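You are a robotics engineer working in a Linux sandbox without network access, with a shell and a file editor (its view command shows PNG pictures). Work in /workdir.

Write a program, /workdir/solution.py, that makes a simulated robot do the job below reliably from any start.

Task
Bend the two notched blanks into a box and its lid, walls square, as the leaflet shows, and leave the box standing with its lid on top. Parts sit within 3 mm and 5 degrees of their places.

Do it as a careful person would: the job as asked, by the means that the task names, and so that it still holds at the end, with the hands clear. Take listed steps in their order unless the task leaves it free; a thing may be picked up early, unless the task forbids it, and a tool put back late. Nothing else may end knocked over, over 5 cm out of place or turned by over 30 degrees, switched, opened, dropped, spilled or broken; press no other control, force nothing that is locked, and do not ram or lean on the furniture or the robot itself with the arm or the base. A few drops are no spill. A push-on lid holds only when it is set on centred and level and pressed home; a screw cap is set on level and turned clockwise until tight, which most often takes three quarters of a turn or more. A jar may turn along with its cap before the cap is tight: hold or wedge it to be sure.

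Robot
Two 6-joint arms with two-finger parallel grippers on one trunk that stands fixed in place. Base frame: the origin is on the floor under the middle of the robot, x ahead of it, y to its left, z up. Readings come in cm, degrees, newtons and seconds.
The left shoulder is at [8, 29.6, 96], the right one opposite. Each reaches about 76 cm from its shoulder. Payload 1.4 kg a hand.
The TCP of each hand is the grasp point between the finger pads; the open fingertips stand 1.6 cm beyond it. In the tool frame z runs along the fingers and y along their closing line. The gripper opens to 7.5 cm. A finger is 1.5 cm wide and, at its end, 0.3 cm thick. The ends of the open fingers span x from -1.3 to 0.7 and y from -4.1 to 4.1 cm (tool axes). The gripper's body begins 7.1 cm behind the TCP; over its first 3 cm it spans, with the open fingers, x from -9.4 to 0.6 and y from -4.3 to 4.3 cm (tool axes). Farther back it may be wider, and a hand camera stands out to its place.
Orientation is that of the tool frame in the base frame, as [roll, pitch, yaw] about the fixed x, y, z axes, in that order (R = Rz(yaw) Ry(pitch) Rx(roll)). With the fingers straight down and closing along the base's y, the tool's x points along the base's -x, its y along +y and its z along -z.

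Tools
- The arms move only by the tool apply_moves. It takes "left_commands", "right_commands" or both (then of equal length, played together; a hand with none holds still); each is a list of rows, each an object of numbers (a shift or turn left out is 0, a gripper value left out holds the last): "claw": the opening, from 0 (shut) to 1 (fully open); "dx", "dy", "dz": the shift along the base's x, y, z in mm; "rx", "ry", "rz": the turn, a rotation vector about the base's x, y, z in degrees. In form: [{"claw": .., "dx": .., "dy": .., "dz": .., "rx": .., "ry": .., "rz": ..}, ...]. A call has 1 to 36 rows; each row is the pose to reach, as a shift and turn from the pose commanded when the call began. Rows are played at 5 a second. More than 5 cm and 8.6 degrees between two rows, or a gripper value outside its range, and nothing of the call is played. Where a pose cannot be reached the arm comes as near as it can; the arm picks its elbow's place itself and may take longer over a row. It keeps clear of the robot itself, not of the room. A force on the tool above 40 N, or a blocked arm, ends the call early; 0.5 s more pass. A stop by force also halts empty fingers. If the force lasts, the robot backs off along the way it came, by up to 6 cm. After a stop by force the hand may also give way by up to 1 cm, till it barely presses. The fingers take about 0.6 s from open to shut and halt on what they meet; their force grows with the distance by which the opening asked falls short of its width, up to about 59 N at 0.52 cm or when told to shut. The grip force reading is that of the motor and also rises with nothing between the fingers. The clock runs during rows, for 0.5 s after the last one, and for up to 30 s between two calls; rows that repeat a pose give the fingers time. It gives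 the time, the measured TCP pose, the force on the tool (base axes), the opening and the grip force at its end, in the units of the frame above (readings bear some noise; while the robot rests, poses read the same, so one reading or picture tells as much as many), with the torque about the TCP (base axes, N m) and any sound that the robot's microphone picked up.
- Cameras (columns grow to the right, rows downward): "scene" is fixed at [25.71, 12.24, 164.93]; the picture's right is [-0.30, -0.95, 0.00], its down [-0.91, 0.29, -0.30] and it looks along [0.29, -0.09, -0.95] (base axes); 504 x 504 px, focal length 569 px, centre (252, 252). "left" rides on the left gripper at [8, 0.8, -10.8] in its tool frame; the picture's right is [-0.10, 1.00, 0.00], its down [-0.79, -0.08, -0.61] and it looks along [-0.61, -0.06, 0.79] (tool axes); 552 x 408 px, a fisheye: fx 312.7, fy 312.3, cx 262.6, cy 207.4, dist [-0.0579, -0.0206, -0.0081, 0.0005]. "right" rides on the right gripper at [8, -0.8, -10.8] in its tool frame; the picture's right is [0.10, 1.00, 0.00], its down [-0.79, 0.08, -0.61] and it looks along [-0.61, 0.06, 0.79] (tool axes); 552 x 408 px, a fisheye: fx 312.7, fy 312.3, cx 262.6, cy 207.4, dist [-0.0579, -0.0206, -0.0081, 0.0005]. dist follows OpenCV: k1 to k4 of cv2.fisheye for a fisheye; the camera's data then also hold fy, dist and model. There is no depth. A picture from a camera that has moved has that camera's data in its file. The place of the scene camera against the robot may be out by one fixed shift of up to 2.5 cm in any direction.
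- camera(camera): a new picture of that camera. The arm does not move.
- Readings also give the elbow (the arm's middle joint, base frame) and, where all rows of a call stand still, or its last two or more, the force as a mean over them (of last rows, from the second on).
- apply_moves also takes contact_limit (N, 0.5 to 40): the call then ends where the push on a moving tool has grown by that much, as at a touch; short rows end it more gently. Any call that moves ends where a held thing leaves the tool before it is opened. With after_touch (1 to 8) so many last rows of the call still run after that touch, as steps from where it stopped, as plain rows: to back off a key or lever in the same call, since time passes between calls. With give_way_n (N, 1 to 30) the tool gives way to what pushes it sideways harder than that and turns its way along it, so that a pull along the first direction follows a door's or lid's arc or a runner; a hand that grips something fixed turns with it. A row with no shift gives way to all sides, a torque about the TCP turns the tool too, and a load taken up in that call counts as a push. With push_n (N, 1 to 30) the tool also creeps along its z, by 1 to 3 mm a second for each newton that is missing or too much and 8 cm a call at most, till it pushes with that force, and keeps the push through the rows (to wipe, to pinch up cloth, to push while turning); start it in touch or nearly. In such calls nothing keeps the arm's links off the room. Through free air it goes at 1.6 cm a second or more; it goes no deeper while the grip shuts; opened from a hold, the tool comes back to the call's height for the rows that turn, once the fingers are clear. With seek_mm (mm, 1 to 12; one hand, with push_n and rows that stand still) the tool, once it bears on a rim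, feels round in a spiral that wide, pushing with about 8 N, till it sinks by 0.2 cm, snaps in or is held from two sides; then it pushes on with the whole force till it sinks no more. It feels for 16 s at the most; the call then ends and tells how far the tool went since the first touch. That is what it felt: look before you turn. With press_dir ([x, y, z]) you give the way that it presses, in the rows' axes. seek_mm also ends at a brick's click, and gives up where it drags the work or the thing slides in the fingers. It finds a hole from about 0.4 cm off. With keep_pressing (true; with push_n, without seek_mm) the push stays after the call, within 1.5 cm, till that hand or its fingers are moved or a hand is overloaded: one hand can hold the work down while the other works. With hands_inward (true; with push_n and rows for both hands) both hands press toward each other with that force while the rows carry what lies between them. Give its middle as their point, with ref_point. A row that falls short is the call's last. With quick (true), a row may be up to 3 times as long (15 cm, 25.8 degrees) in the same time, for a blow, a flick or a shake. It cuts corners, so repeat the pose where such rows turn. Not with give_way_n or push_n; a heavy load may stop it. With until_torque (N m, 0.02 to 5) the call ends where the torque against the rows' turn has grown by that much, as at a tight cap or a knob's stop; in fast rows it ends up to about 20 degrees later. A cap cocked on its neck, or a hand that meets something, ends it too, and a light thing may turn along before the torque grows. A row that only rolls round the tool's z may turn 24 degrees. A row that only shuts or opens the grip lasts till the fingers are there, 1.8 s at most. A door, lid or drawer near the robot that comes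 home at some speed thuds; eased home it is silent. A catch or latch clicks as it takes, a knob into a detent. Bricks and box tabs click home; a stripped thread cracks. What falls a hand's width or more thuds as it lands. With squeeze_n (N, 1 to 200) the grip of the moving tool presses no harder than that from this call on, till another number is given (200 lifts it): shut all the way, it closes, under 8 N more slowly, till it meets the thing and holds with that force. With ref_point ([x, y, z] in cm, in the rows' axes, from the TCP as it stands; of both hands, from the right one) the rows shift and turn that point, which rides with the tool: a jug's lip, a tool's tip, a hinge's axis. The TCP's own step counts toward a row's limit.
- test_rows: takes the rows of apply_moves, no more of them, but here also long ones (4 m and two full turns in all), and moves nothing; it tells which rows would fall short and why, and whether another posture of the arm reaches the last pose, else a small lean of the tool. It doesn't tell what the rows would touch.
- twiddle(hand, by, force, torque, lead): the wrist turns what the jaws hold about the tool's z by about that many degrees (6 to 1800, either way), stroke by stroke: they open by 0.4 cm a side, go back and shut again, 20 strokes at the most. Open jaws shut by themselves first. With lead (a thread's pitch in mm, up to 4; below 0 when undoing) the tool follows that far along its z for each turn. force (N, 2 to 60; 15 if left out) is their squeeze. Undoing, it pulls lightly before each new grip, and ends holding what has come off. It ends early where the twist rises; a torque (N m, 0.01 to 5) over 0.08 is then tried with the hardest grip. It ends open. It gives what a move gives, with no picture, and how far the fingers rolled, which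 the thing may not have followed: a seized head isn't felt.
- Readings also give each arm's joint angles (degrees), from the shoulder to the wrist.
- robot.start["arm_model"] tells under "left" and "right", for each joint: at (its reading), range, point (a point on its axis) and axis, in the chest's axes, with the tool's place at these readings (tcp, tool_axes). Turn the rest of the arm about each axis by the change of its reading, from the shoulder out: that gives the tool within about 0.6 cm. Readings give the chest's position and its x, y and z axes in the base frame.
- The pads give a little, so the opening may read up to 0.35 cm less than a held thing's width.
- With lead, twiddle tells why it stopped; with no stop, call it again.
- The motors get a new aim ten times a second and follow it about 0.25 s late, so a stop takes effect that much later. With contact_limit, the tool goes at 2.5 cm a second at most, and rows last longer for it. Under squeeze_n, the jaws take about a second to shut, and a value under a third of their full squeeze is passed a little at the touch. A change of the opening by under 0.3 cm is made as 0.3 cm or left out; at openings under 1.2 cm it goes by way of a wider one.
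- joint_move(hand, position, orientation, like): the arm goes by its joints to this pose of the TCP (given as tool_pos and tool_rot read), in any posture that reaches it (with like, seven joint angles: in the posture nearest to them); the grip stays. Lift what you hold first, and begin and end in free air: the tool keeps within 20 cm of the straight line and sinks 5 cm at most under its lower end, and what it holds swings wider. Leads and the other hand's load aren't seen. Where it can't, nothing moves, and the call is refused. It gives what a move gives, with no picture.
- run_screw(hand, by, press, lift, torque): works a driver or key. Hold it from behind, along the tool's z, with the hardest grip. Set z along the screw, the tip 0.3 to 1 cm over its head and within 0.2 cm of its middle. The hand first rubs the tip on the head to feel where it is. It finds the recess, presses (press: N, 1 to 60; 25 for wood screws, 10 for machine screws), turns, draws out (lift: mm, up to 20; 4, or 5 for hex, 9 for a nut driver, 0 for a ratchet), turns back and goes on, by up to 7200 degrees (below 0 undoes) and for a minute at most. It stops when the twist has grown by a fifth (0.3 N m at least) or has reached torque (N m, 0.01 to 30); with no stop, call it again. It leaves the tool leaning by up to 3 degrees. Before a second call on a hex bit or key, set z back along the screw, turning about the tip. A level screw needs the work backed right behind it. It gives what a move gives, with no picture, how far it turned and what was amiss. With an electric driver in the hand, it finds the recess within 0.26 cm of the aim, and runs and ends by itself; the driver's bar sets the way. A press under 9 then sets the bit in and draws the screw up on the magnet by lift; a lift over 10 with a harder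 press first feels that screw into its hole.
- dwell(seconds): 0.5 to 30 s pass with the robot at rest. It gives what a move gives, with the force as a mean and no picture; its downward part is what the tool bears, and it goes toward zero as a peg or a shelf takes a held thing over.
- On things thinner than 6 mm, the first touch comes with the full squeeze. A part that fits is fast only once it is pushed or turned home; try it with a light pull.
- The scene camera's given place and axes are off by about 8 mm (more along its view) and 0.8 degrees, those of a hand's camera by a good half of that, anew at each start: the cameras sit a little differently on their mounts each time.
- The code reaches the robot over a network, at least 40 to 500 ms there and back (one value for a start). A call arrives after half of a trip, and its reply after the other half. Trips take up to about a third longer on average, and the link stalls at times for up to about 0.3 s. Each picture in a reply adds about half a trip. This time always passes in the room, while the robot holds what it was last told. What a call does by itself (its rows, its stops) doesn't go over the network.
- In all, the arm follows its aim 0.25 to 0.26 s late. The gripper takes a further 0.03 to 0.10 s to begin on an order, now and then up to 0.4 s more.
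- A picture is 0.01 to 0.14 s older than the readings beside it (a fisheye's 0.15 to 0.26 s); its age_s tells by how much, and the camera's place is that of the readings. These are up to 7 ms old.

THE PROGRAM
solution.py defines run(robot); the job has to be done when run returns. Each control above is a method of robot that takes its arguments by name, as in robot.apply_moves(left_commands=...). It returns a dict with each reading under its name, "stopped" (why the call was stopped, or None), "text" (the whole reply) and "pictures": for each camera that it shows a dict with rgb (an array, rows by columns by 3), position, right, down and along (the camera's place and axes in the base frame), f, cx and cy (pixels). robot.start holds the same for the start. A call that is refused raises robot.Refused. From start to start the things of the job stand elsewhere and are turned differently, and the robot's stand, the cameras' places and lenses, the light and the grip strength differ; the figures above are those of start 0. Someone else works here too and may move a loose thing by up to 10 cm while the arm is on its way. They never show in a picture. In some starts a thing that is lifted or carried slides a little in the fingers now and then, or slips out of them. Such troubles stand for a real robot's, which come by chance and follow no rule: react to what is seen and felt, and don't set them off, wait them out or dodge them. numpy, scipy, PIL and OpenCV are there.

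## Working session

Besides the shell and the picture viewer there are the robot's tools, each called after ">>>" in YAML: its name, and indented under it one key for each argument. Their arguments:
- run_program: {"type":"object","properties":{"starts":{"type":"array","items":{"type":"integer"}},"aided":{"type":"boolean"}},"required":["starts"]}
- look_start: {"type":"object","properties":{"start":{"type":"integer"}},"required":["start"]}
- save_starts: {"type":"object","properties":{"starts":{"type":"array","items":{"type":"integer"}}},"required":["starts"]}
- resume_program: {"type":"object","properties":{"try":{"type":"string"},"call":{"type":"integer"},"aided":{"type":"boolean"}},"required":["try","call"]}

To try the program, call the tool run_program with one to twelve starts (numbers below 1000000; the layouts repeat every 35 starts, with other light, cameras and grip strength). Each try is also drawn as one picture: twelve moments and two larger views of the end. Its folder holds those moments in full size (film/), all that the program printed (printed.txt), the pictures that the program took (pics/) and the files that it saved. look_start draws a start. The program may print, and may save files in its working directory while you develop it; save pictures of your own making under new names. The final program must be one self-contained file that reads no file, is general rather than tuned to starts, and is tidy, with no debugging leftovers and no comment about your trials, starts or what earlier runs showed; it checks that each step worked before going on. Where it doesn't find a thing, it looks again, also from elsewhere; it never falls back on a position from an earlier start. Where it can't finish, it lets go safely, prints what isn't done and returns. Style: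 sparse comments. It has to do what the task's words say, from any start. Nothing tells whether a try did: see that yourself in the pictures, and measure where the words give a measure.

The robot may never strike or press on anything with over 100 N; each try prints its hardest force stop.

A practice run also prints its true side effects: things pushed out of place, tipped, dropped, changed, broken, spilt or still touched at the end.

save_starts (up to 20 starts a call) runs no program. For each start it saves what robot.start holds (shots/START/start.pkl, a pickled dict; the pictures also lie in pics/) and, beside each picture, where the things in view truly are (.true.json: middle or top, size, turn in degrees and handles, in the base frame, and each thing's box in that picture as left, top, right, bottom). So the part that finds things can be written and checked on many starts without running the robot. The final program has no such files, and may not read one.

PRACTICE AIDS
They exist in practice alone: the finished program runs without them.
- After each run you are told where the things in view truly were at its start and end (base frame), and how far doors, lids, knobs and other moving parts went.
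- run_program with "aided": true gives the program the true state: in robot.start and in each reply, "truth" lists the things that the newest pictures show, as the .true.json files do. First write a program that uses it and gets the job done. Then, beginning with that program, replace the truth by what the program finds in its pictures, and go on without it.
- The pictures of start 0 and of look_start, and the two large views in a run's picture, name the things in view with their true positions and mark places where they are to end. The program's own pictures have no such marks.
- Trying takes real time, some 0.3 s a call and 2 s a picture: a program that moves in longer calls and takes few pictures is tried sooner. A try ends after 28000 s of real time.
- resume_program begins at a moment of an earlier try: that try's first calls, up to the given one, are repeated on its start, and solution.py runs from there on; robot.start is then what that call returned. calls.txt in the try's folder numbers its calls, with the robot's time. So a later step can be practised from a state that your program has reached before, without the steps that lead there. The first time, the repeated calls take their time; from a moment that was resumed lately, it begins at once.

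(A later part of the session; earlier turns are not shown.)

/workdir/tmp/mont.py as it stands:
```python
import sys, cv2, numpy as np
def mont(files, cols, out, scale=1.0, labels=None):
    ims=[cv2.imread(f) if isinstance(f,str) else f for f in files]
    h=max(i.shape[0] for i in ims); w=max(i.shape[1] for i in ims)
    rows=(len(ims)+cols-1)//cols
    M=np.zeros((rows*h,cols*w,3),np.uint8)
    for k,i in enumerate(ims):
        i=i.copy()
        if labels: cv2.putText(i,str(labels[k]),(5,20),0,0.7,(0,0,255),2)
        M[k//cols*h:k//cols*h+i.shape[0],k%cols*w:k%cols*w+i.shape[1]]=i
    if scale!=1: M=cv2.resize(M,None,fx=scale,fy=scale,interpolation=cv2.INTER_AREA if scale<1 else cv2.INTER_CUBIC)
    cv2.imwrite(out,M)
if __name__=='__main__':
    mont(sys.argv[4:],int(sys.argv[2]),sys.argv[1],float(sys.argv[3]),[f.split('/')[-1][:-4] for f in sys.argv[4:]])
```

```bash
cd /workdir && cat src/e_world.py src/f_plan.py
```

```text
# ---------------------------------------------------------------- what is where

JOINT_ERROR = vec(1.0, 1.4, 1.6, 3.0, 1.7, 2.7)
LOCAL_ERROR = vec(0.4, 0.4, 0.3, 0.1, 0.1, 0.13)


def hand_spheres(gap):
    """Centres and radii in the tool frame; the fingers come first."""
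    rows = [(x, s * (gap / 2 + y), z, 0.05 * (1.5 - z)) for z in (1.5, 0.5, -0.7, -2, -3.8, -5.8) for s in (-1, 1)
            for x, y in ((FRONT, min(finger_outer(z), 2) - 0.1), (finger_back(z), 0.1), (finger_back(z) / 2, finger_outer(z) / 2))]
    rows += [(x, y, -8.5, 1.9) for x in (-0.9, -4.4, -7.9) for y in (-3.2, 0, 3.2)]
    rows += [(-4.4, 0, z, 3.3) for z in (-11.5, -14.5, -17.5)]
    rows += [(1.5, 0, -12, 1.2), (4.5, 0, -12, 1.2), (8.7, 0, -11.7, 2.6)]
    return np.array(rows)[:, :3], np.array(rows)[:, 3]


FINGERS = slice(0, 36)


def arm_spheres(arm, q, gap):
    T, points, axes = arm.chain(q)
    centres, radii = hand_spheres(gap)
    shoulder, elbow, wrist, motor = (points[..., i, :] for i in (1, 2, 3, 4))
    links = [motor, motor + 2.2 * unit(motor - apply(T, (-4.4, 0, -16.7))), wrist, (motor + wrist) / 2]
    links += [wrist + t * (elbow - wrist) for t in (0.2, 0.4, 0.6, 0.8, 1)] + [(shoulder + elbow) / 2]
    return np.concatenate([apply(T, centres), np.stack(links, -2)], -2), np.r_[radii, 3.6, 3.6, 4.3, 3.6, 3.8, 3.8, 3.8, 4, 5, 4.5]


def apart(a, b):
    """The least distance between two sets of spheres, for each set in the stack `a`."""
    d = cdist(a[0].reshape(-1, 3), b[0]).reshape(a[0].shape[:-1] + (-1,))
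    return (d - a[1][:, None] - b[1]).min((-1, -2))


def distance(P, solids):
    d = np.full(P.shape[:-1], 99.0)
    for T, half in solids:
        q = np.abs((P - T[:3, 3]) @ T[:3, :3]) - half
        d = np.minimum(d, norm(np.maximum(q, 0)) + np.minimum(q.max(-1), 0))
    return d


def sheet_solids(tray, but=None):
    return [(frame(c, np.stack([unit(a), unit(b), unit(np.cross(a, b))], 1)), vec(norm(a), norm(b), SHEET / 2))
            for i, (c, a, b) in enumerate(placed(tray.pose, tray.plates(tray.angles))) if i - 1 != but]


def block_solid(tray):
    return tray.block @ shift(z=-tray.block_height / 2 - 0.05), vec(tray.reach[0] - 0.1, tray.reach[1] - 0.1, tray.block_height / 2)


class World:
    """The parts' poses and the arms' errors, kept by one Kalman filter."""

    def __init__(self, rig):
        self.rig = rig
        self.box, self.lid = self.trays = Tray("box", 14.0, 5.4, 3.6, 4.4), Tray("lid", 14.4, 5.8, 2.2, 3.0)
        self.slot = {rig.left: 0, rig.right: 12, self.box: 24, self.lid: 34}
        self.spread = np.diag(np.r_[JOINT_ERROR, LOCAL_ERROR, JOINT_ERROR, LOCAL_ERROR, np.ones(20)] ** 2)
        for tray in self.trays:
            self.forget(self.part(tray, 6, 4), 0.1)
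        self.baulk = None

    @property
    def known(self):
        return [tray for tray in self.trays if tray.pose is not None]

    @property
    def bench(self):
        return np.mean([tray.block[2, 3] - tray.block_height - SHEET / 2 for tray in self.known])

    def part(self, tray, first=0, count=10):
        return np.arange(count) + self.slot[tray] + first

    def forget(self, i, doubt):
        self.spread[i, :] = self.spread[:, i] = 0
        self.spread[i, i] = np.square(doubt)

    def loosen(self, tray, tilt=0.0, yaw=0.0, xy=0.0, z=0.0):
        i = self.part(tray, 0, 6)
        self.spread[i, i] += vec(tilt, tilt, yaw, xy, xy, z) ** 2

    def place(self, tray, T, tilt, yaw, xy, z):
        tray.pose = T
        self.forget(self.part(tray, 0, 6), vec(tilt, tilt, yaw, xy, xy, z))

    def swing(self, tray, flap, angle, doubt):
        tray.angles[flap] = np.clip(angle, 0, 90)
        self.forget(self.part(tray, 6 + flap, 1), doubt)

    def unsettle(self, arm, fresh=False):
        """Under a changing load the joints' play shifts the hand unread."""
        i = self.part(arm, 6, 6)
        if fresh:
            arm.local = np.zeros(6)
            self.forget(i, LOCAL_ERROR)
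        else:
            self.spread[i, i] += vec(0.7, 0.7, 0.7, 0.3, 0.3, 0.3) ** 2

    def flap_doubt(self, tray):
        return np.sqrt(np.diag(self.spread)[self.part(tray, 6, 4)])

    def picture(self, camera):
        return View(self.rig.robot.camera(camera=camera)["pictures"][camera])

    def view(self, arm):
        """A new picture of this hand's camera, posed in the true frame, with the robot masked out."""
        view = self.picture(arm.side)
        arm.reading = view.pose @ inv(arm.given_mount)
        d, i = between(arm.seen_at, arm.reading), self.part(arm, 6, 6)
        lasting = np.exp(-norm(d[3:]) / 12 - norm(d[:3]) / 35)
        arm.seen_at, arm.local = arm.reading, arm.local * lasting
        self.spread[i, :] *= lasting
        self.spread[:, i] *= lasting
        self.spread[i, i] += (1 - lasting ** 2) * LOCAL_ERROR ** 2
        view.pose = arm.pose @ arm.mount
        view.hide([apply(inv(arm.mount), P) for P in gripper_pieces(arm.gap)], 3)
        arm.view, other = copy.deepcopy(view), self.rig.other(arm)
        centres, radii = arm_spheres(other, other.joints, other.gap)
        balls = centres[FINGERS.stop:, None] + radii[FINGERS.stop:, None, None] * unit(cuboid((-1, 1), (-1, 1), (-1, 1)))
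        view.hide([apply(inv(view.pose), P) for P in [apply(other.pose, P) for P in gripper_pieces(other.gap)] + list(balls)], 6)
        return view

    def screens(self, tray):
        """Whatever else may hide this tray's edges."""
        plates = [p for other in self.known for p in placed(other.block, other.block_plates())]
        return plates + [p for other in self.known if other is not tray for p in placed(other.pose, other.plates(other.angles))]

    def relative(self, arm, tray):
        """How the filter's state changes the tray as this arm's hand sees it."""
        H, (T, points, axes), o = np.zeros((10, len(self.spread))), arm.chain(arm.joints), tray.pose[:3, 3]
        H[:, self.part(tray)] = np.eye(10)
        points, axes = np.vstack([points] + [T[:3, 3]] * 3), np.vstack([axes, np.eye(3)])
        H[:6, self.part(arm, 0, 9)] = -np.c_[axes, np.radians(np.cross(axes, o - points))].T
        H[3:6, self.part(arm, 9, 3)] = -np.eye(3)
        return H

    def doubt(self, arm, tray):
        H = self.relative(arm, tray)
        return float(np.sqrt(np.trace((H @ self.spread @ H.T)[3:6, 3:6])))

    def observe(self, arm, view, tray, least=0.75):
        """Corrects the state by the tray's edges in this view; tells whether they were found."""
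        view.pose = arm.pose @ arm.mount
        H, others = self.relative(arm, tray), self.screens(tray)
        S = H @ self.spread @ H.T + 1e-6 * np.eye(10)
        fits = [fit_tray(view, tray, tray.pose, S, others, x) for x in [np.zeros(10)] + rough_fits(view, tray, S, others)]

        def merit(fit):
            return fit[3] * fit[2] ** 2 - 0.5 * fit[0] @ inv(S) @ fit[0]

        if self.flap_doubt(tray).max() > 4:
            x = swung_flaps(view, tray, max(fits, key=merit)[0], self.flap_doubt(tray), others)
            fits.append(fit_tray(view, tray, tray.pose, S, others, x, (3, 2, 2, 1.5)))
        x, information, share, count = max(fits, key=merit)
        keep(side=arm.side, name=tray.name, cam=view.pose, T=tray.pose, angles=tray.angles, S=S, x=x, others=others, share=share, count=count, hidden=cv2.imencode('.png', view.hidden)[1])  # dev
        note('  see', arm.side[0], tray.name, float(share), count, 'chi', round(x @ inv(S) @ x), x[:6].round(1).tolist(), (tray.angles + x[6:]).round().astype(int).tolist(), np.sqrt(np.diag(inv(inv(S) + information)))[6:].round(1).tolist())  # dev
        if share < least or count < 40 or x @ inv(S) @ x > 80:
            return False
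        gain = self.spread @ H.T @ inv(S)
        self.spread = self.spread - gain @ (S - inv(inv(S) + information)) @ gain.T
        self.spread = (self.spread + self.spread.T) / 2
        d = gain @ x
        for each in self.rig.arms:
            each.offsets, each.local = each.offsets + d[self.part(each, 0, 6)], each.local + d[self.part(each, 6, 6)]
        for each in self.known:
            each.pose, each.angles = nudge(each.pose, d[self.part(each)]), each.angles + d[self.part(each, 6, 4)]
        return True

    def look(self, arm, tray):
        return self.observe(arm, self.view(arm), tray)

    def find(self, arm, view, tray):
        """Searches the whole view for the tray; tells whether it is there."""
        view.pose, upright = arm.pose @ arm.mount, tray.vacated is not None
        bench, fits = self.bench if self.known else 76, []
        spread = np.diag(np.r_[3, 3, 4, 1, 1, 1.5, np.minimum(self.flap_doubt(tray), 10)] ** 2)
        for T in search(view, tray, bench + (tray.wall if upright else tray.block_height)):
            lying = shift(z=-tray.wall) @ turn(x=180) if upright else np.eye(4)
            x, _, share, count = fit_tray(view, tray, T @ lying, spread)
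            if share > 0.8 and count > 80:
                T = nudge(T @ lying, x)
                fits.append((share * count, frame(T[:3, 3]) @ turn(z=(heading(T) + 90) % 180 - 90) @ frame(R=lying[:3, :3])))
        if not fits:
            return False
        before = tray.pose, self.spread.copy()
        self.place(tray, max(fits, key=lambda fit: fit[0])[1], 0.2, 4, 2.5, 2)
        if self.observe(arm, view, tray):
            return True
        tray.pose, self.spread = before
        return False

    def find_baulk(self, view):
        """The front foot of the dark timber behind the blanks."""
        x, yaw, y = np.meshgrid(np.arange(44, 80, 0.25), np.arange(-10, 10.1, 1), np.arange(-22, 30, 1.0), indexing="ij")
        x = x - y * np.tan(np.radians(yaw))
        u = [view.project(np.stack([x + dx, y, 0 * y + self.bench], -1)) for dx in (-0.7, 0.7, 4)]
        before, foot, face = (sample(np.log(view.grey + 10), v) for v in u)
        seen = sum(sample(view.hidden, v, 0, 1) for v in u) == 0
        score = (np.clip(before - np.maximum(foot, face), 0, 1) * seen).sum(-1) / (seen.sum(-1) + 6)
        k = np.unravel_index(score.argmax(), score.shape)
        note('baulk', float(score[k]), float(x[k][22]), float(yaw[k][0]))  # dev
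        if score[k] > 0.25:
            self.baulk = shift(x[k][22], 0, self.bench) @ turn(z=yaw[k][0])

    def solids(self, but=None):
        fixed = [(self.baulk @ shift(15, 0, 4.5), vec(15, 70, 4.5)),
                 (self.baulk @ shift(1.6, 0, 9) @ turn(y=16) @ shift(10, 0, 15), vec(10, 70, 15))]
        for tray in self.known:
            if tray is not but:
                fixed += [block_solid(tray)] + sheet_solids(tray)
        return fixed

    def room(self, spheres, touched=None):
        """The free distance around an arm; its fingers may be at the `touched` tray."""
        P, radii = spheres
        d = np.minimum(distance(P, self.solids(touched)), P[..., 2] - self.bench - np.where(radii > 1, 1.0, -0.8))
        if touched is not None:
            body = P[..., FINGERS.stop:, :]
            d[..., FINGERS.stop:] = np.minimum(d[..., FINGERS.stop:], distance(body, sheet_solids(touched) + [block_solid(touched)]))
        return (d - radii).min(-1)


# ---------------------------------------------------------------- planning

FINGER_EDGES = np.array([(x, s * y, z) for z in np.arange(1.55, -3.6, -0.25) for s in (-1, 1)
                         for x, y in ((FRONT, finger_outer(z) - 0.08), (finger_back(z), 0.15))])
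PUSHED_TO = (90, 70, 90, 70)  # the jaws finish the long walls


class Push:
    """One or many fingertip strokes on a flap. A row of `form` holds the tool's lean about x and y, its yaw,
    how far it turns with the flap, and the tip's place from the hinge and along it."""

    def __init__(self, tray, flap, form):
        self.tray, self.flap, self.form = tray, flap, form
        x, y, yaw, self.follow, self.radius, self.along = form.T
        self.R = (turn(x, y) @ turn(z=yaw) @ DOWN)[..., :3, :3]

    def axes(self, angle):
        way, face = (v[self.flap] for v in self.tray.axes(np.full(4, angle)))
        return np.stack([way, HINGE[self.flap % 2], face])

    def turned(self, angle):
        return rot(HINGE[self.flap] * (self.follow * angle)[..., None]) @ self.R

    def contact(self, angle, grow=0.0):
        """How far the tip stands off the flap when the fingers touch it, and the lever of that touch."""
        r, u, h = np.moveaxis(self.axes(angle) @ self.turned(angle) @ (FINGER_EDGES - TIP_MIDDLE).T, -2, 0)
        r, u = r + self.radius[..., None], np.abs(u + self.along[..., None])
        h = np.where((r > -0.15) & (r < self.tray.wall + grow) & (u < self.tray.span[self.flap] + grow), h, 9)
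        return -h.min(-1), np.maximum(np.take_along_axis(r, (h + 0.06 * r).argmin(-1)[..., None], -1)[..., 0], 0.1)

    def pose(self, angle):
        place = np.stack([self.radius, self.along, self.contact(angle)[0] + SHEET / 2], -1) @ self.axes(angle)
        tip = self.tray.reach[self.flap] * OUTWARD[self.flap] + place
        return self.tray.pose @ frame(tip, self.turned(angle)) @ frame(-TIP_MIDDLE)

    def normal(self, angle):
        return self.tray.pose[:3, :3] @ self.axes(min(angle, 90))[2]

    def needed(self, angle):
        return 100 * self.tray.torque[self.flap] / self.contact(angle, 0.15)[1]

    def progress(self, T):
        """The angle to which a tool at T has pushed the flap, and its lever; None if it is off the flap."""
        P = apply(inv(self.tray.pose) @ T, FINGER_EDGES)
        polar = P @ OUTWARD[self.flap] - self.tray.reach[self.flap] - 1j * P[:, 2]
        on = (abs(polar) > 0.6) & (abs(polar) < self.tray.wall + 0.25) & (abs(P @ HINGE[self.flap]) < self.tray.span[self.flap] + 0.25)
        if on.any():
            touch = polar[on][np.angle(polar[on]).argmax()]
            return np.degrees(np.angle(touch)), abs(touch)


def rate_pushes(world, arm, push):
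    """The cost of each stroke, and the arm's spheres along it."""
    tray, flap = push.tray, push.flap
    others, costs, bodies = sheet_solids(tray, flap) + [block_solid(tray)], [], []
    for angle in np.linspace(0, PUSHED_TO[flap], 3):
        T, force = push.pose(angle), np.minimum(push.needed(angle), 60)
        q, room = arm.solve(T)
        lead = arm.yielding(q, -force[:, None] * push.normal(angle))
        creep = (apply(arm.chain(q + lead)[0], TIP_MIDDLE) - apply(T, TIP_MIDDLE)) @ tray.pose[:3, :3] @ push.axes(angle)[0]
        room = np.minimum(room, np.minimum(q + lead - arm.limits[:, 0], arm.limits[:, 1] - q - lead).min(-1))
        spheres = arm_spheres(arm, q, 0)
        cost = (norm(lead) / 22) ** 2 + (creep / 4) ** 2 + 4 * lack(room - 2, 12) + 6 * lack(world.room(spheres, tray) - 0.3, 1.8)
        cost += 2 * lack(distance(spheres[0][:, 6:FINGERS.stop], others).min(1) + 0.1, 0.5)
        cost += 8 * np.minimum(push.contact(angle)[0] - push.contact(angle, -0.3)[0], 1)
        costs.append(cost + (force / 13) ** 2 + force * tray.wall / tray.torque[flap] / 100)
        bodies.append(spheres[0])
    cost = (np.max(costs, 0) + np.mean(costs, 0)) / 2 + 0.3 * (push.along / 3) ** 2
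    return cost, np.stack(bodies, 1), spheres[1]


def plan_pushes(world, arm, tray, flap):
    """Good strokes for each of five places along the flap, by random search and refinement."""
    rng, count = np.random.default_rng(1), 8000
    lean = 68 * rng.random(count) ** 0.6 * np.exp(2j * np.pi * rng.random(count))
    places = np.linspace(-1, 1, 5) * min(tray.span[flap] - 0.65, 4.5)
    forms = np.c_[lean.real, lean.imag, rng.uniform(-180, 180, count), rng.uniform(-0.2, 0.7, count),
                  tray.wall - rng.uniform(0.2, 0.8, count), rng.choice(places, count)]
    kept = []
    for scale in (1, 0.6, 0.3):
        push = Push(tray, flap, forms)
        forms = forms[np.min([arm.solve(push.pose(a))[1] for a in (0, PUSHED_TO[flap])], 0) > 1]
        if len(forms):
            cost, bodies, radii = rate_pushes(world, arm, Push(tray, flap, forms))
            best = [k for place in places for k in [k for k in np.argsort(cost) if forms[k, 5] == place][:16]]
            kept += [(cost[k], forms[k], bodies[k], radii) for k in best]
            forms = np.repeat(forms[best], 15, 0)
            forms = forms + scale * vec(7, 7, 14, 0.12, 0.12, 0) * rng.standard_normal(forms.shape)
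    return sorted(kept, key=lambda row: row[0])


def plan_fold(world, tray, flaps):
    """A stroke for each hand, on opposite flaps and in line, so that the two hold the blank for each other."""
    best, (left, right) = (60,), world.rig.arms
    for a, b in (flaps, flaps[::-1]):
        theirs = plan_pushes(world, right, tray, b)
        for cost, form, body, radii in plan_pushes(world, left, tray, a):
            some = [row for row in theirs if row[1][5] == form[5] and cost + row[0] < best[0]]
            if some:
                bodies = np.stack([row[2] for row in some])
                free = np.min([apart((bodies[:, k], radii), (body[k], radii)) for k in range(3)], 0)
                total = cost + np.array([row[0] for row in some]) + 5 * lack(free - 0.6, 2.5)
                if total.min() < best[0]:
                    best = (total.min(), {left: Push(tray, a, form), right: Push(tray, b, some[total.argmin()][1])})
                    why = (float(cost), float(some[total.argmin()][0]), float(free[total.argmin()]))  # dev
    if len(best) == 1:
        raise Trouble(f"no clear way to bend the walls of the {tray.name}")
    note('plan', tray.name, np.array(why).round(1), *[f"{p.flap} {p.form.round(1).tolist()} N {p.needed(0):.0f}/{p.needed(PUSHED_TO[p.flap]):.0f}" for p in best[1].values()])  # dev
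    return best[1]


def rate_poses(world, arm, T, gap, touched=None):
    """The cost of poses by the joints' room and the arm's distance from things."""
    q, room = arm.solve(T)
    return 4 * lack(room - 2, 20) + 6 * lack(world.room(arm_spheres(arm, q, gap), touched) - 0.3, 1.8)


def plan_grip(world, tray, arms, depth, places):
    """A hand and its pose in the tray's frame, with the fingertips this far down the long walls."""
    x, lean, way = (v.ravel() for v in np.meshgrid(places, np.arange(-45, 46, 5), (0, 180)))
    grips = shift(x, 0, -depth) @ turn(y=lean) @ turn(z=way) @ DOWN @ frame(-TIP_MIDDLE)
    costs = [np.maximum(*(rate_poses(world, arm, shift(z=z) @ tray.pose @ grips, 7.5, tray) for z in (0, tray.wall + 2.5)))
             + (lean / 40) ** 2 + (x / 5) ** 2 for arm in arms]
    i, k = np.unravel_index(np.argmin(costs), np.shape(costs))
    note('grip', tray.name, arms[i].side, float(costs[i][k]), x[k], lean[k], way[k])  # dev
    if costs[i][k] > 20:
        raise Trouble(f"no clear way to grip the {tray.name}")
    return arms[i], grips[k]
```

```bash
cd /workdir && cat src/g_job.py dev/build.sh dev/show.sh dev/devlog.py dev/tools.py
```

```text
# ---------------------------------------------------------------- the job

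class Job:
    def __init__(self, robot):
        self.rig = Rig(robot)
        self.world = World(self.rig)
        self.left, self.right = self.rig.arms
        self.box, self.lid = self.world.trays

    def rest_pose(self, arm):
        return shift(30, arm.sign * 36, 95) @ turn(y=-12) @ DOWN

    def travel(self, arm, T, gap=None):
        """Moves through free air to T, by the shortest of a few routes that keeps clear."""
        world, other = self.world, self.rig.other(arm)
        theirs, start, width = arm_spheres(other, other.joints, other.gap), arm.pose, max(arm.gap, gap or 0)
        if arm.solve(T)[1] < 0:
            raise Trouble(f"the {arm.side} hand cannot reach")

        def raised(T, height):
            back = unit(vec(*arm.points[0][:2], 0) - T[:3, 3] * vec(1, 1, 0))
            poses = [shift(*(UP * height + back * height * part)) @ T for part in (0.3, 0.7, 1.2)]
            return next((P for P in poses if arm.solve(P)[1] > 4), poses[0])

        def joints(stops):
            qs = [arm.solve(P)[0] for P in [start] + stops]
            return np.vstack([np.linspace(a, b, int(np.abs(b - a).max() / 4) + 3)[1:] for a, b in zip(qs, qs[1:])])

        rest, best = self.rest_pose(arm), None
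        routes = [[T]] + [[raised(start, a), raised(T, b), T] for a, b in ((2, 2), (5, 2), (2, 5), (5, 5), (9, 9))]
        routes += [[raised(start, h), rest, raised(T, h), T] for h in (3, 7)]
        for k, stops in enumerate(routes):
            q = joints(stops)
            spheres = arm_spheres(arm, q, width)
            free = np.minimum(world.room(spheres), apart(spheres, theirs))
            ends = np.minimum(free[0] + 0.3 * norm(spheres[0][:, 0] - spheres[0][0, 0]), free[-1] + 0.3 * norm(spheres[0][:, 0] - spheres[0][-1, 0]))
            cost = 0.1 * k + 10 * np.maximum(np.minimum(ends - 0.2, 2.2) - free, 0).max() + 100 * (min(arm.solve(P)[1] for P in stops) < 1)
            if best is None or cost < best[0]:
                best = (cost, q, k, free.min())
        if best[0] > 3: note('  travel', arm.side, float(best[0]), best[2], float(best[3]))  # dev
        q = best[1]
        aims = arm.aims(arm.chain(q)[0])
        done = self.rig.move({arm: aims}, gap=gap)
        if arm.adrift:
            arm.aim, arm.adrift = arm.reading, False
            done = self.rig.move({arm: aims[-1:]}) and done
        return done

    def calibrate(self):
        """Finds each hand camera's true place on its gripper from the fingers in its picture."""
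        mounts = {arm: [] for arm in self.rig.arms}
        for x, y, z, lean in ((33, 28, 93, 10), (36, 24, 89, 10), (31, 20, 88, 20), (39, 30, 88, 0), (34, 33, 88, 15)):
            todo = [arm for arm in mounts if len(mounts[arm]) < 2]
            if not todo:
                break
            self.rig.move({arm: [shift(x, arm.sign * y, z) @ turn(y=-lean) @ DOWN] for arm in todo}, step=3, gap=7.5)
            for arm in todo:
                view = self.world.picture(arm.side)
                arm.given_mount = inv(arm.reading) @ view.pose
                mount = find_mount(view, arm.given_mount, arm.gap)
                if mount is not None:
                    mounts[arm].append(between(arm.given_mount, mount))
        for arm, found in mounts.items():
            if not found:
                raise Trouble(f"the {arm.side} camera does not see its fingers")
            note('mount', *found)  # dev
            arm.mount = nudge(arm.given_mount, np.mean(found, 0))

    def survey(self):
        world = self.world
        for x, y, z, yaw in ((35, 17, 93, 0), (38, 14, 90, 25), (33, 24, 95, 30), (40, 20, 95, -20)):
            self.rig.move({arm: [shift(x, 4 + arm.sign * y, z) @ turn(z=-arm.sign * yaw) @ turn(y=-12) @ DOWN] for arm in self.rig.arms}, step=3, gap=0)
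            views = {arm: world.view(arm) for arm in self.rig.arms}
            for tray, arms in ((self.box, self.rig.arms), (self.lid, self.rig.arms[::-1])):
                for arm in arms:
                    if tray.pose is None:
                        world.find(arm, views[arm], tray)
                    else:
                        world.observe(arm, views[arm], tray)
            for arm in self.rig.arms:
                if world.known and world.baulk is None:
                    views[arm].pose = arm.pose @ arm.mount
                    world.find_baulk(views[arm])
            if len(world.known) == 2 and world.baulk is not None and yaw:
                return
        raise Trouble("the two blanks and the timber behind them were not found")

    def hover(self, tray, poses_of, gap=0.0):
        """Brings the hands to just above the poses that `poses_of` gives for the tray, and looks."""
        world = self.world
        for _ in range(4):
            goals = {arm: shift(z=min(1.2 + 2 * world.doubt(arm, tray), 5)) @ T for arm, T in poses_of().items()}
            for arm, T in goals.items():
                self.travel(arm, T, gap)
            ahead = {arm: between(arm.pose, T)[3:] for arm, T in poses_of().items()}
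            world.loosen(tray, yaw=0.3, xy=0.05)
            if not any([world.look(arm, tray) for arm in goals]):
                break
            if all(norm(between(arm.pose, T)[3:] - ahead[arm]) < 0.4 for arm, T in poses_of().items()):
                return
        raise Trouble(f"lost sight of the {tray.name}")

    def press(self, pushes, angles, forces, away=0.0, rows=3):
        return self.rig.move({arm: [arm.aims(frame(away * push.normal(angles[arm])) @ push.pose(angles[arm]),
                                             -forces[arm] * push.normal(angles[arm]))] for arm, push in pushes.items()}, rows=rows)

    def follow(self, tray, pushes):
        """Looks while the hands press, and gives each one's angle and lever, or None for a hand that is off."""
        world = self.world
        world.loosen(tray, yaw=0.5, xy=0.1)
        for arm, push in pushes.items():
            touch = push.progress(arm.pose)
            world.swing(tray, push.flap, touch[0] if touch else tray.angles[push.flap], 10)
            world.unsettle(arm)
        for arm in pushes:
            world.look(arm, tray)
        return {arm: push.progress(arm.pose) for arm, push in pushes.items()}

    def stroke(self, tray, pushes):
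        """Folds two flaps in steps, each with the force that the last one ended with."""
        angle = {arm: tray.angles[push.flap] for arm, push in pushes.items()}
        force = {arm: 0.75 * push.needed(angle[arm]) for arm, push in pushes.items()}
        end, torques, stalls = PUSHED_TO[pushes[self.left].flap], [], 0
        for arm, push in pushes.items():
            start = frame(0.4 * push.normal(angle[arm])) @ push.pose(angle[arm])
            arm.slide(start)
            arm.settle(start)
        self.press(pushes, angle, dict.fromkeys(pushes, 0))
        self.press(pushes, angle, force, rows=5)
        for _ in range(16):
            goal = {arm: min(max(min(angle.values()) + 14, angle[arm]), end + 4) for arm in pushes}
            if not self.press(pushes, goal, force):
                break
            before, touches = np.mean(list(angle.values())), self.follow(tray, pushes)
            if None in touches.values():
                break
            felt = {}
            for arm, push in pushes.items():
                angle[arm], normal = touches[arm][0], push.normal(touches[arm][0])
                force[arm], felt[arm] = min(-arm.effort() @ normal, 34), arm.force @ normal
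                note('   ', arm.side[0], 'goal', float(goal[arm]), 'at', float(angle[arm]), 'r', float(touches[arm][1]), 'N', float(force[arm]), float(felt[arm]), 'T', float(-arm.force @ tray.pose[:3, :3] @ push.axes(angle[arm])[0]), '|', told(tray) if arm is self.right else tray.angles.round())  # dev
            now = np.mean(list(angle.values()))
            if 15 < now < 75 and now > before + 4:
                torques.append(np.mean([felt[arm] * touches[arm][1] / 100 for arm in pushes]))
            stalls = stalls + 1 if now < before + 1.5 and (now > 60 or min(force.values()) > 30) else 0
            if min(angle.values()) > end - 4 or stalls == 2 or min(felt.values()) < 1:
                break
            for arm in pushes:
                if angle[arm] > end - 4:
                    force[arm] = min(force.values())
        for arm, push in pushes.items():
            if torques:
                tray.torque[push.flap] = np.median(torques)
        if end == 90 and min(angle.values()) > 75:
            home = min(1.25 * max(push.needed(90) for push in pushes.values()) + 3, 25)
            angle, force = dict.fromkeys(pushes, 92), dict.fromkeys(pushes, home)
            self.press(pushes, angle, force, rows=4)
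            note('    home', float(home), [round(float(a.force @ p.normal(90)), 1) for a, p in pushes.items()], told(tray))  # dev
        self.press(pushes, angle, dict.fromkeys(pushes, 0), rows=5)
        self.press(pushes, angle, dict.fromkeys(pushes, 0), away=0.7)
        self.rig.move({arm: [shift(z=0.8 * tray.wall) @ arm.aim] for arm in pushes})
        for arm, push in pushes.items():
            self.world.swing(tray, push.flap, angle[arm], 10)
            self.world.unsettle(arm, fresh=True)
        self.world.loosen(tray, yaw=2.5, xy=0.5)

    def fold(self, tray, flaps):
        pushes = plan_fold(self.world, tray, flaps)
        for arm in pushes:
            self.travel(arm, self.rest_pose(arm))
        self.hover(tray, lambda: {arm: push.pose(tray.angles[push.flap]) for arm, push in pushes.items()})
        note('  ready', told(tray))  # dev
        self.stroke(tray, pushes)
        for arm in pushes:
            self.world.look(arm, tray)
        note('  bent', told(tray), tray.angles, self.world.flap_doubt(tray), tray.torque)  # dev

    def straddle(self, arm, tray, grip):
        """Lowers the open jaws over the long walls."""
        self.travel(self.rig.other(arm), self.rest_pose(self.rig.other(arm)))
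        depth = tray.pose[2, 3] - apply(tray.pose @ grip, TIP_MIDDLE)[2]
        self.hover(tray, lambda: {arm: shift(z=depth) @ tray.pose @ grip}, gap=7.5)
        above = shift(z=depth + 0.3) @ tray.pose @ grip
        arm.slide(above)
        arm.settle(above)
        arm.slide(tray.pose @ grip, 0.6)

    def squeeze(self, tray):
        """Presses the long walls square between the jaws."""
        arm, grip = plan_grip(self.world, tray, self.rig.arms, min(tray.wall - 0.25, 2.7), np.arange(-5, 5.1))
        self.straddle(arm, tray, grip)
        arm.jaws(0, rows=4)
        note('  squeezed', arm.gap, self.rig.state[arm.side + '_finger_force'], arm.force, told(tray))  # dev
        arm.jaws(7.5)
        arm.slide(shift(z=tray.wall + 1.5) @ tray.pose @ grip)
        for flap in (LEFT, RIGHT):
            self.world.swing(tray, flap, 88, 6)
        self.world.loosen(tray, yaw=2, xy=0.3)
        self.world.look(arm, tray)
        note('  after', told(tray), tray.angles, self.world.flap_doubt(tray))  # dev

    def run(self):
        self.calibrate()
        self.survey()
        for tray in (self.box, self.lid):
            note(tray.name, tray.pose[:3, 3], heading(tray.pose))  # dev
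            self.fold(tray, (LEFT, RIGHT))
            self.squeeze(tray)
            self.fold(tray, (NEAR, FAR))


def run(robot):
    Job(robot).run()
#!/bin/bash
# usage: build.sh [experiment.py]
cd /workdir
if [ -n "$1" ]; then cat src/[a-y]*.py dev/devlog.py $1 > solution.py; else cat src/*.py dev/devlog.py > solution.py; fi
cat >> solution.py <<'F'
_run = run
def run(robot): devrun(robot, _run)
F
python3 -m py_compile solution.py
#!/bin/bash
# usage: show.sh [run] [grep -v pattern]
cd /workdir; r=${1:-$(ls runs | tail -1)}; [ "$r" = "-" ] && r=$(ls runs | tail -1)
grep -Ev "${2:-xxxx}" runs/$r/notes.txt | sed -E 's/ +/ /g; s/, /,/g; s/\.0\b//g; s/([0-9]\.[0-9])[0-9]\b/\1/g' | cut -c1-${3:-190}


# ---- development only
import pickle, traceback
np.set_printoptions(precision=2, suppress=True, linewidth=170)
LOG=[]; NOTES=[]
def note(*a):
    s=' '.join(f'{x:.2f}' if isinstance(x,float) else str(x) for x in a); NOTES.append(f'[{len(LOG)-1}] '+s)
def keep(**k): LOG[-1].setdefault('keep',[]).append(k)
def _strip(r): return {k:({c:{a:b for a,b in p.items() if a!='rgb'} for c,p in v.items()} if k=='pictures' else v) for k,v in r.items()}
class Proxy:
    def __init__(s,r): s._r=r; s.start=r.start; s.Refused=r.Refused; LOG.append(dict(name='start',kw={},r=_strip(r.start)))
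    def __getattr__(s,n):
        def f(**kw):
            r=getattr(s._r,n)(**kw); LOG.append(dict(name=n,kw=kw,r=_strip(r)))
            if r.get('stopped'): note('STOPPED',r['stopped'][:150])
            for k in r:
                if 'out of reach' in k or 'sound' in k or 'hear' in k: note('!!',k,r[k])
            return r
        return f
def truth(name):
    for t in LOG[-1]['r'].get('truth',[]):
        if t['name']==name: return t
def flaps(w):
    return [ (truth(f'{a} {w} flap') or {}).get('now') for a in('first long','second long','first end','second end')]
def devrun(robot,f):
    try: f(Proxy(robot))
    except Exception: NOTES.append(traceback.format_exc()); print(traceback.format_exc()[-600:])
    pickle.dump(LOG,open('log.pkl','wb')); open('notes.txt','w').write('\n'.join(NOTES)+'\n')
def told(tray):
    for e in LOG[::-1]:
        if 'truth' in e['r']: break
    T={t['name']:t for t in e['r'].get('truth',[])}
    if not T: return ''
    w=tray.name; b=T.get('wide box blank' if w=='box' else 'narrow lid blank',{}); k=T.get(w+' forming block',{})
    return ' '.join(str(v) for v in([T.get(f'{a} {w} flap',{}).get('now') for a in('first end','second long','second end','first long')],b.get('centre'),b.get('yaw'),b.get('tilt'),k.get('centre'))).replace(',','').replace('None','-')
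import sys, glob, pickle, os
sys.path[:0]=['/workdir/tmp','/workdir/dev']
from mont import mont
for f in sorted(glob.glob('/workdir/src/*.py')): exec(compile(open(f).read(),f,'exec'))
np.set_printoptions(precision=2, suppress=True, linewidth=170)
def note(*a): print(*a)
def keep(**k): pass
def load(run):
    d=glob.glob(f'/workdir/runs/{run}')[-1]
    L=pickle.load(open(d+'/log.pkl','rb')); st={}; files=sorted(glob.glob(d+'/pics/*.png')); k=0; byc={}
    for f in files: byc.setdefault(f.split('_')[-1][:-4],[]).append(f)
    for e in L:
        st={**st,**e['r']}; e['state']=st
        for c,p in e['r'].get('pictures',{}).items(): p['file']=byc[c].pop(0)
    return L
def pic(e,c=None):
    p=e['r']['pictures']; p=p[c] if c else list(p.values())[0]
    if 'rgb' not in p: p['rgb']=cv2.imread(p['file'])[...,::-1].copy()
    return p
def toolpose(st,h): return frame(st[h+'_tool_pos'],Rotation.from_euler('xyz',st[h+'_tool_rot'],degrees=True).as_matrix())
def bgr(p,g=.75): return (255*(p['rgb'][...,::-1]/255.)**g).astype('u1').copy()
def draw(im,view,tray,T,angles,others=(),col=(0,0,255),k=1):
    for u in visible_edges(view,tray,T,angles,others)[2]: cv2.circle(im,tuple(np.round((u+.5)*k-.5).astype(int)),0 if k<2 else 1,col,-1)
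BOX=lambda:Tray('box',14,5.4,3.6,4.4); LID=lambda:Tray('lid',14.4,5.8,2.2,3.0)
LAY=[((47.7,13.7,18),(46.8,-4.9,2)),((45.3,11.1,1),(51.1,-10,30)),((36.3,7.1,14),(37.3,-13,-11)),((44.8,20.7,-18),(45.1,-.2,-38)),((49.8,15.5,7),(48.3,2.9,2)),((48,10.5,-5),(52.3,-5.2,10)),((41.8,8,-15),(47.5,-4.6,-12)),((51.9,5.7,-17),(47.5,-13.7,2)),((47.1,12,-14),(47.8,-7.7,-14)),((48,22,26),(51.9,-1.2,12)),((53.5,1.7,23),(45.7,-14.2,0)),((41.5,-.4,-16),(42.9,-14.8,26)),((43.8,10.4,11),(45,-3,-10)),((43.6,16.8,3),(44.7,3.5,-37)),((47.8,14.6,-32),(45.9,-8.8,33)),((41.4,18.3,-36),(40.8,2.2,-3)),((44.5,.6,18),(44.5,-16,24)),((36.4,9.2,-21),(32.1,-11.8,-38)),((41.4,14.6,-21),(47.5,-.8,-19)),((43.5,17,-20),(42.6,-4.5,26)),
 ((51,24,-35),(53,0,30)),((52,23,35),(52,-17,35))]
def fake(lay,gap=2.5):
    class R: start=pickle.load(open('/workdir/shots/14/start.pkl','rb'))
    job=Job(R); w=job.world
    for t,p in zip(w.trays,lay): t.pose=shift(p[0],p[1],76+t.block_height)@turn(z=p[2]); t.block=t.pose.copy()
    w.baulk=shift(max(t.corners()[:,0].max() for t in w.trays)+gap,0,76)
    for a in job.rig.arms: a.mount=a.given_mount=inv(a.reading)@View(R.start['pictures'][a.side]).pose
    return job
BAULK=[(63.0,2.5),(62.2,2.0),(51.5,1.5),(62.0,0.0),(66.4,-0.5),(69.4,0.0),(57.9,2.5),(68.4,-2.0),(65.8,-1.5),(62.2,0.0),(69.2,-1.0),(59.6,-0.5),(57.0,3.5),(62.5,0.5),(64,2.0),(58.2,-2.0),(63.2,3.0),(50,0.0),(58.7,-2.5),(56.6,-0.5),(66,0),(64,0)]
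def layout(k):
    job=fake(LAY[k]); job.world.baulk=shift(BAULK[k][0],0,76)@turn(z=BAULK[k][1]); return job
def sheet(run,idx,cols=3,k=1,crop=None,scale=1,out='/workdir/tmp/m.png'):
    L=load(run) if isinstance(run,str) else run; ims=[]
    for i in idx:
        p=pic(L[i]); v=View(p); im=cv2.resize(bgr(p),None,fx=k,fy=k,interpolation=cv2.INTER_CUBIC)
        for K in L[i].get('keep',[]):
            v.pose=K['cam']; v.hidden=cv2.imdecode(K['hidden'],0); t=BOX() if K['name']=='box' else LID()
            draw(im,v,t,nudge(K['T'],K['x']),K['angles']+K['x'][6:],K['others'],k=k)
        if crop: im=im[crop[0]*k:crop[1]*k,crop[2]*k:crop[3]*k]
        ims.append(im)
    mont(ims,cols,out,scale,[str(i) for i in idx])
```

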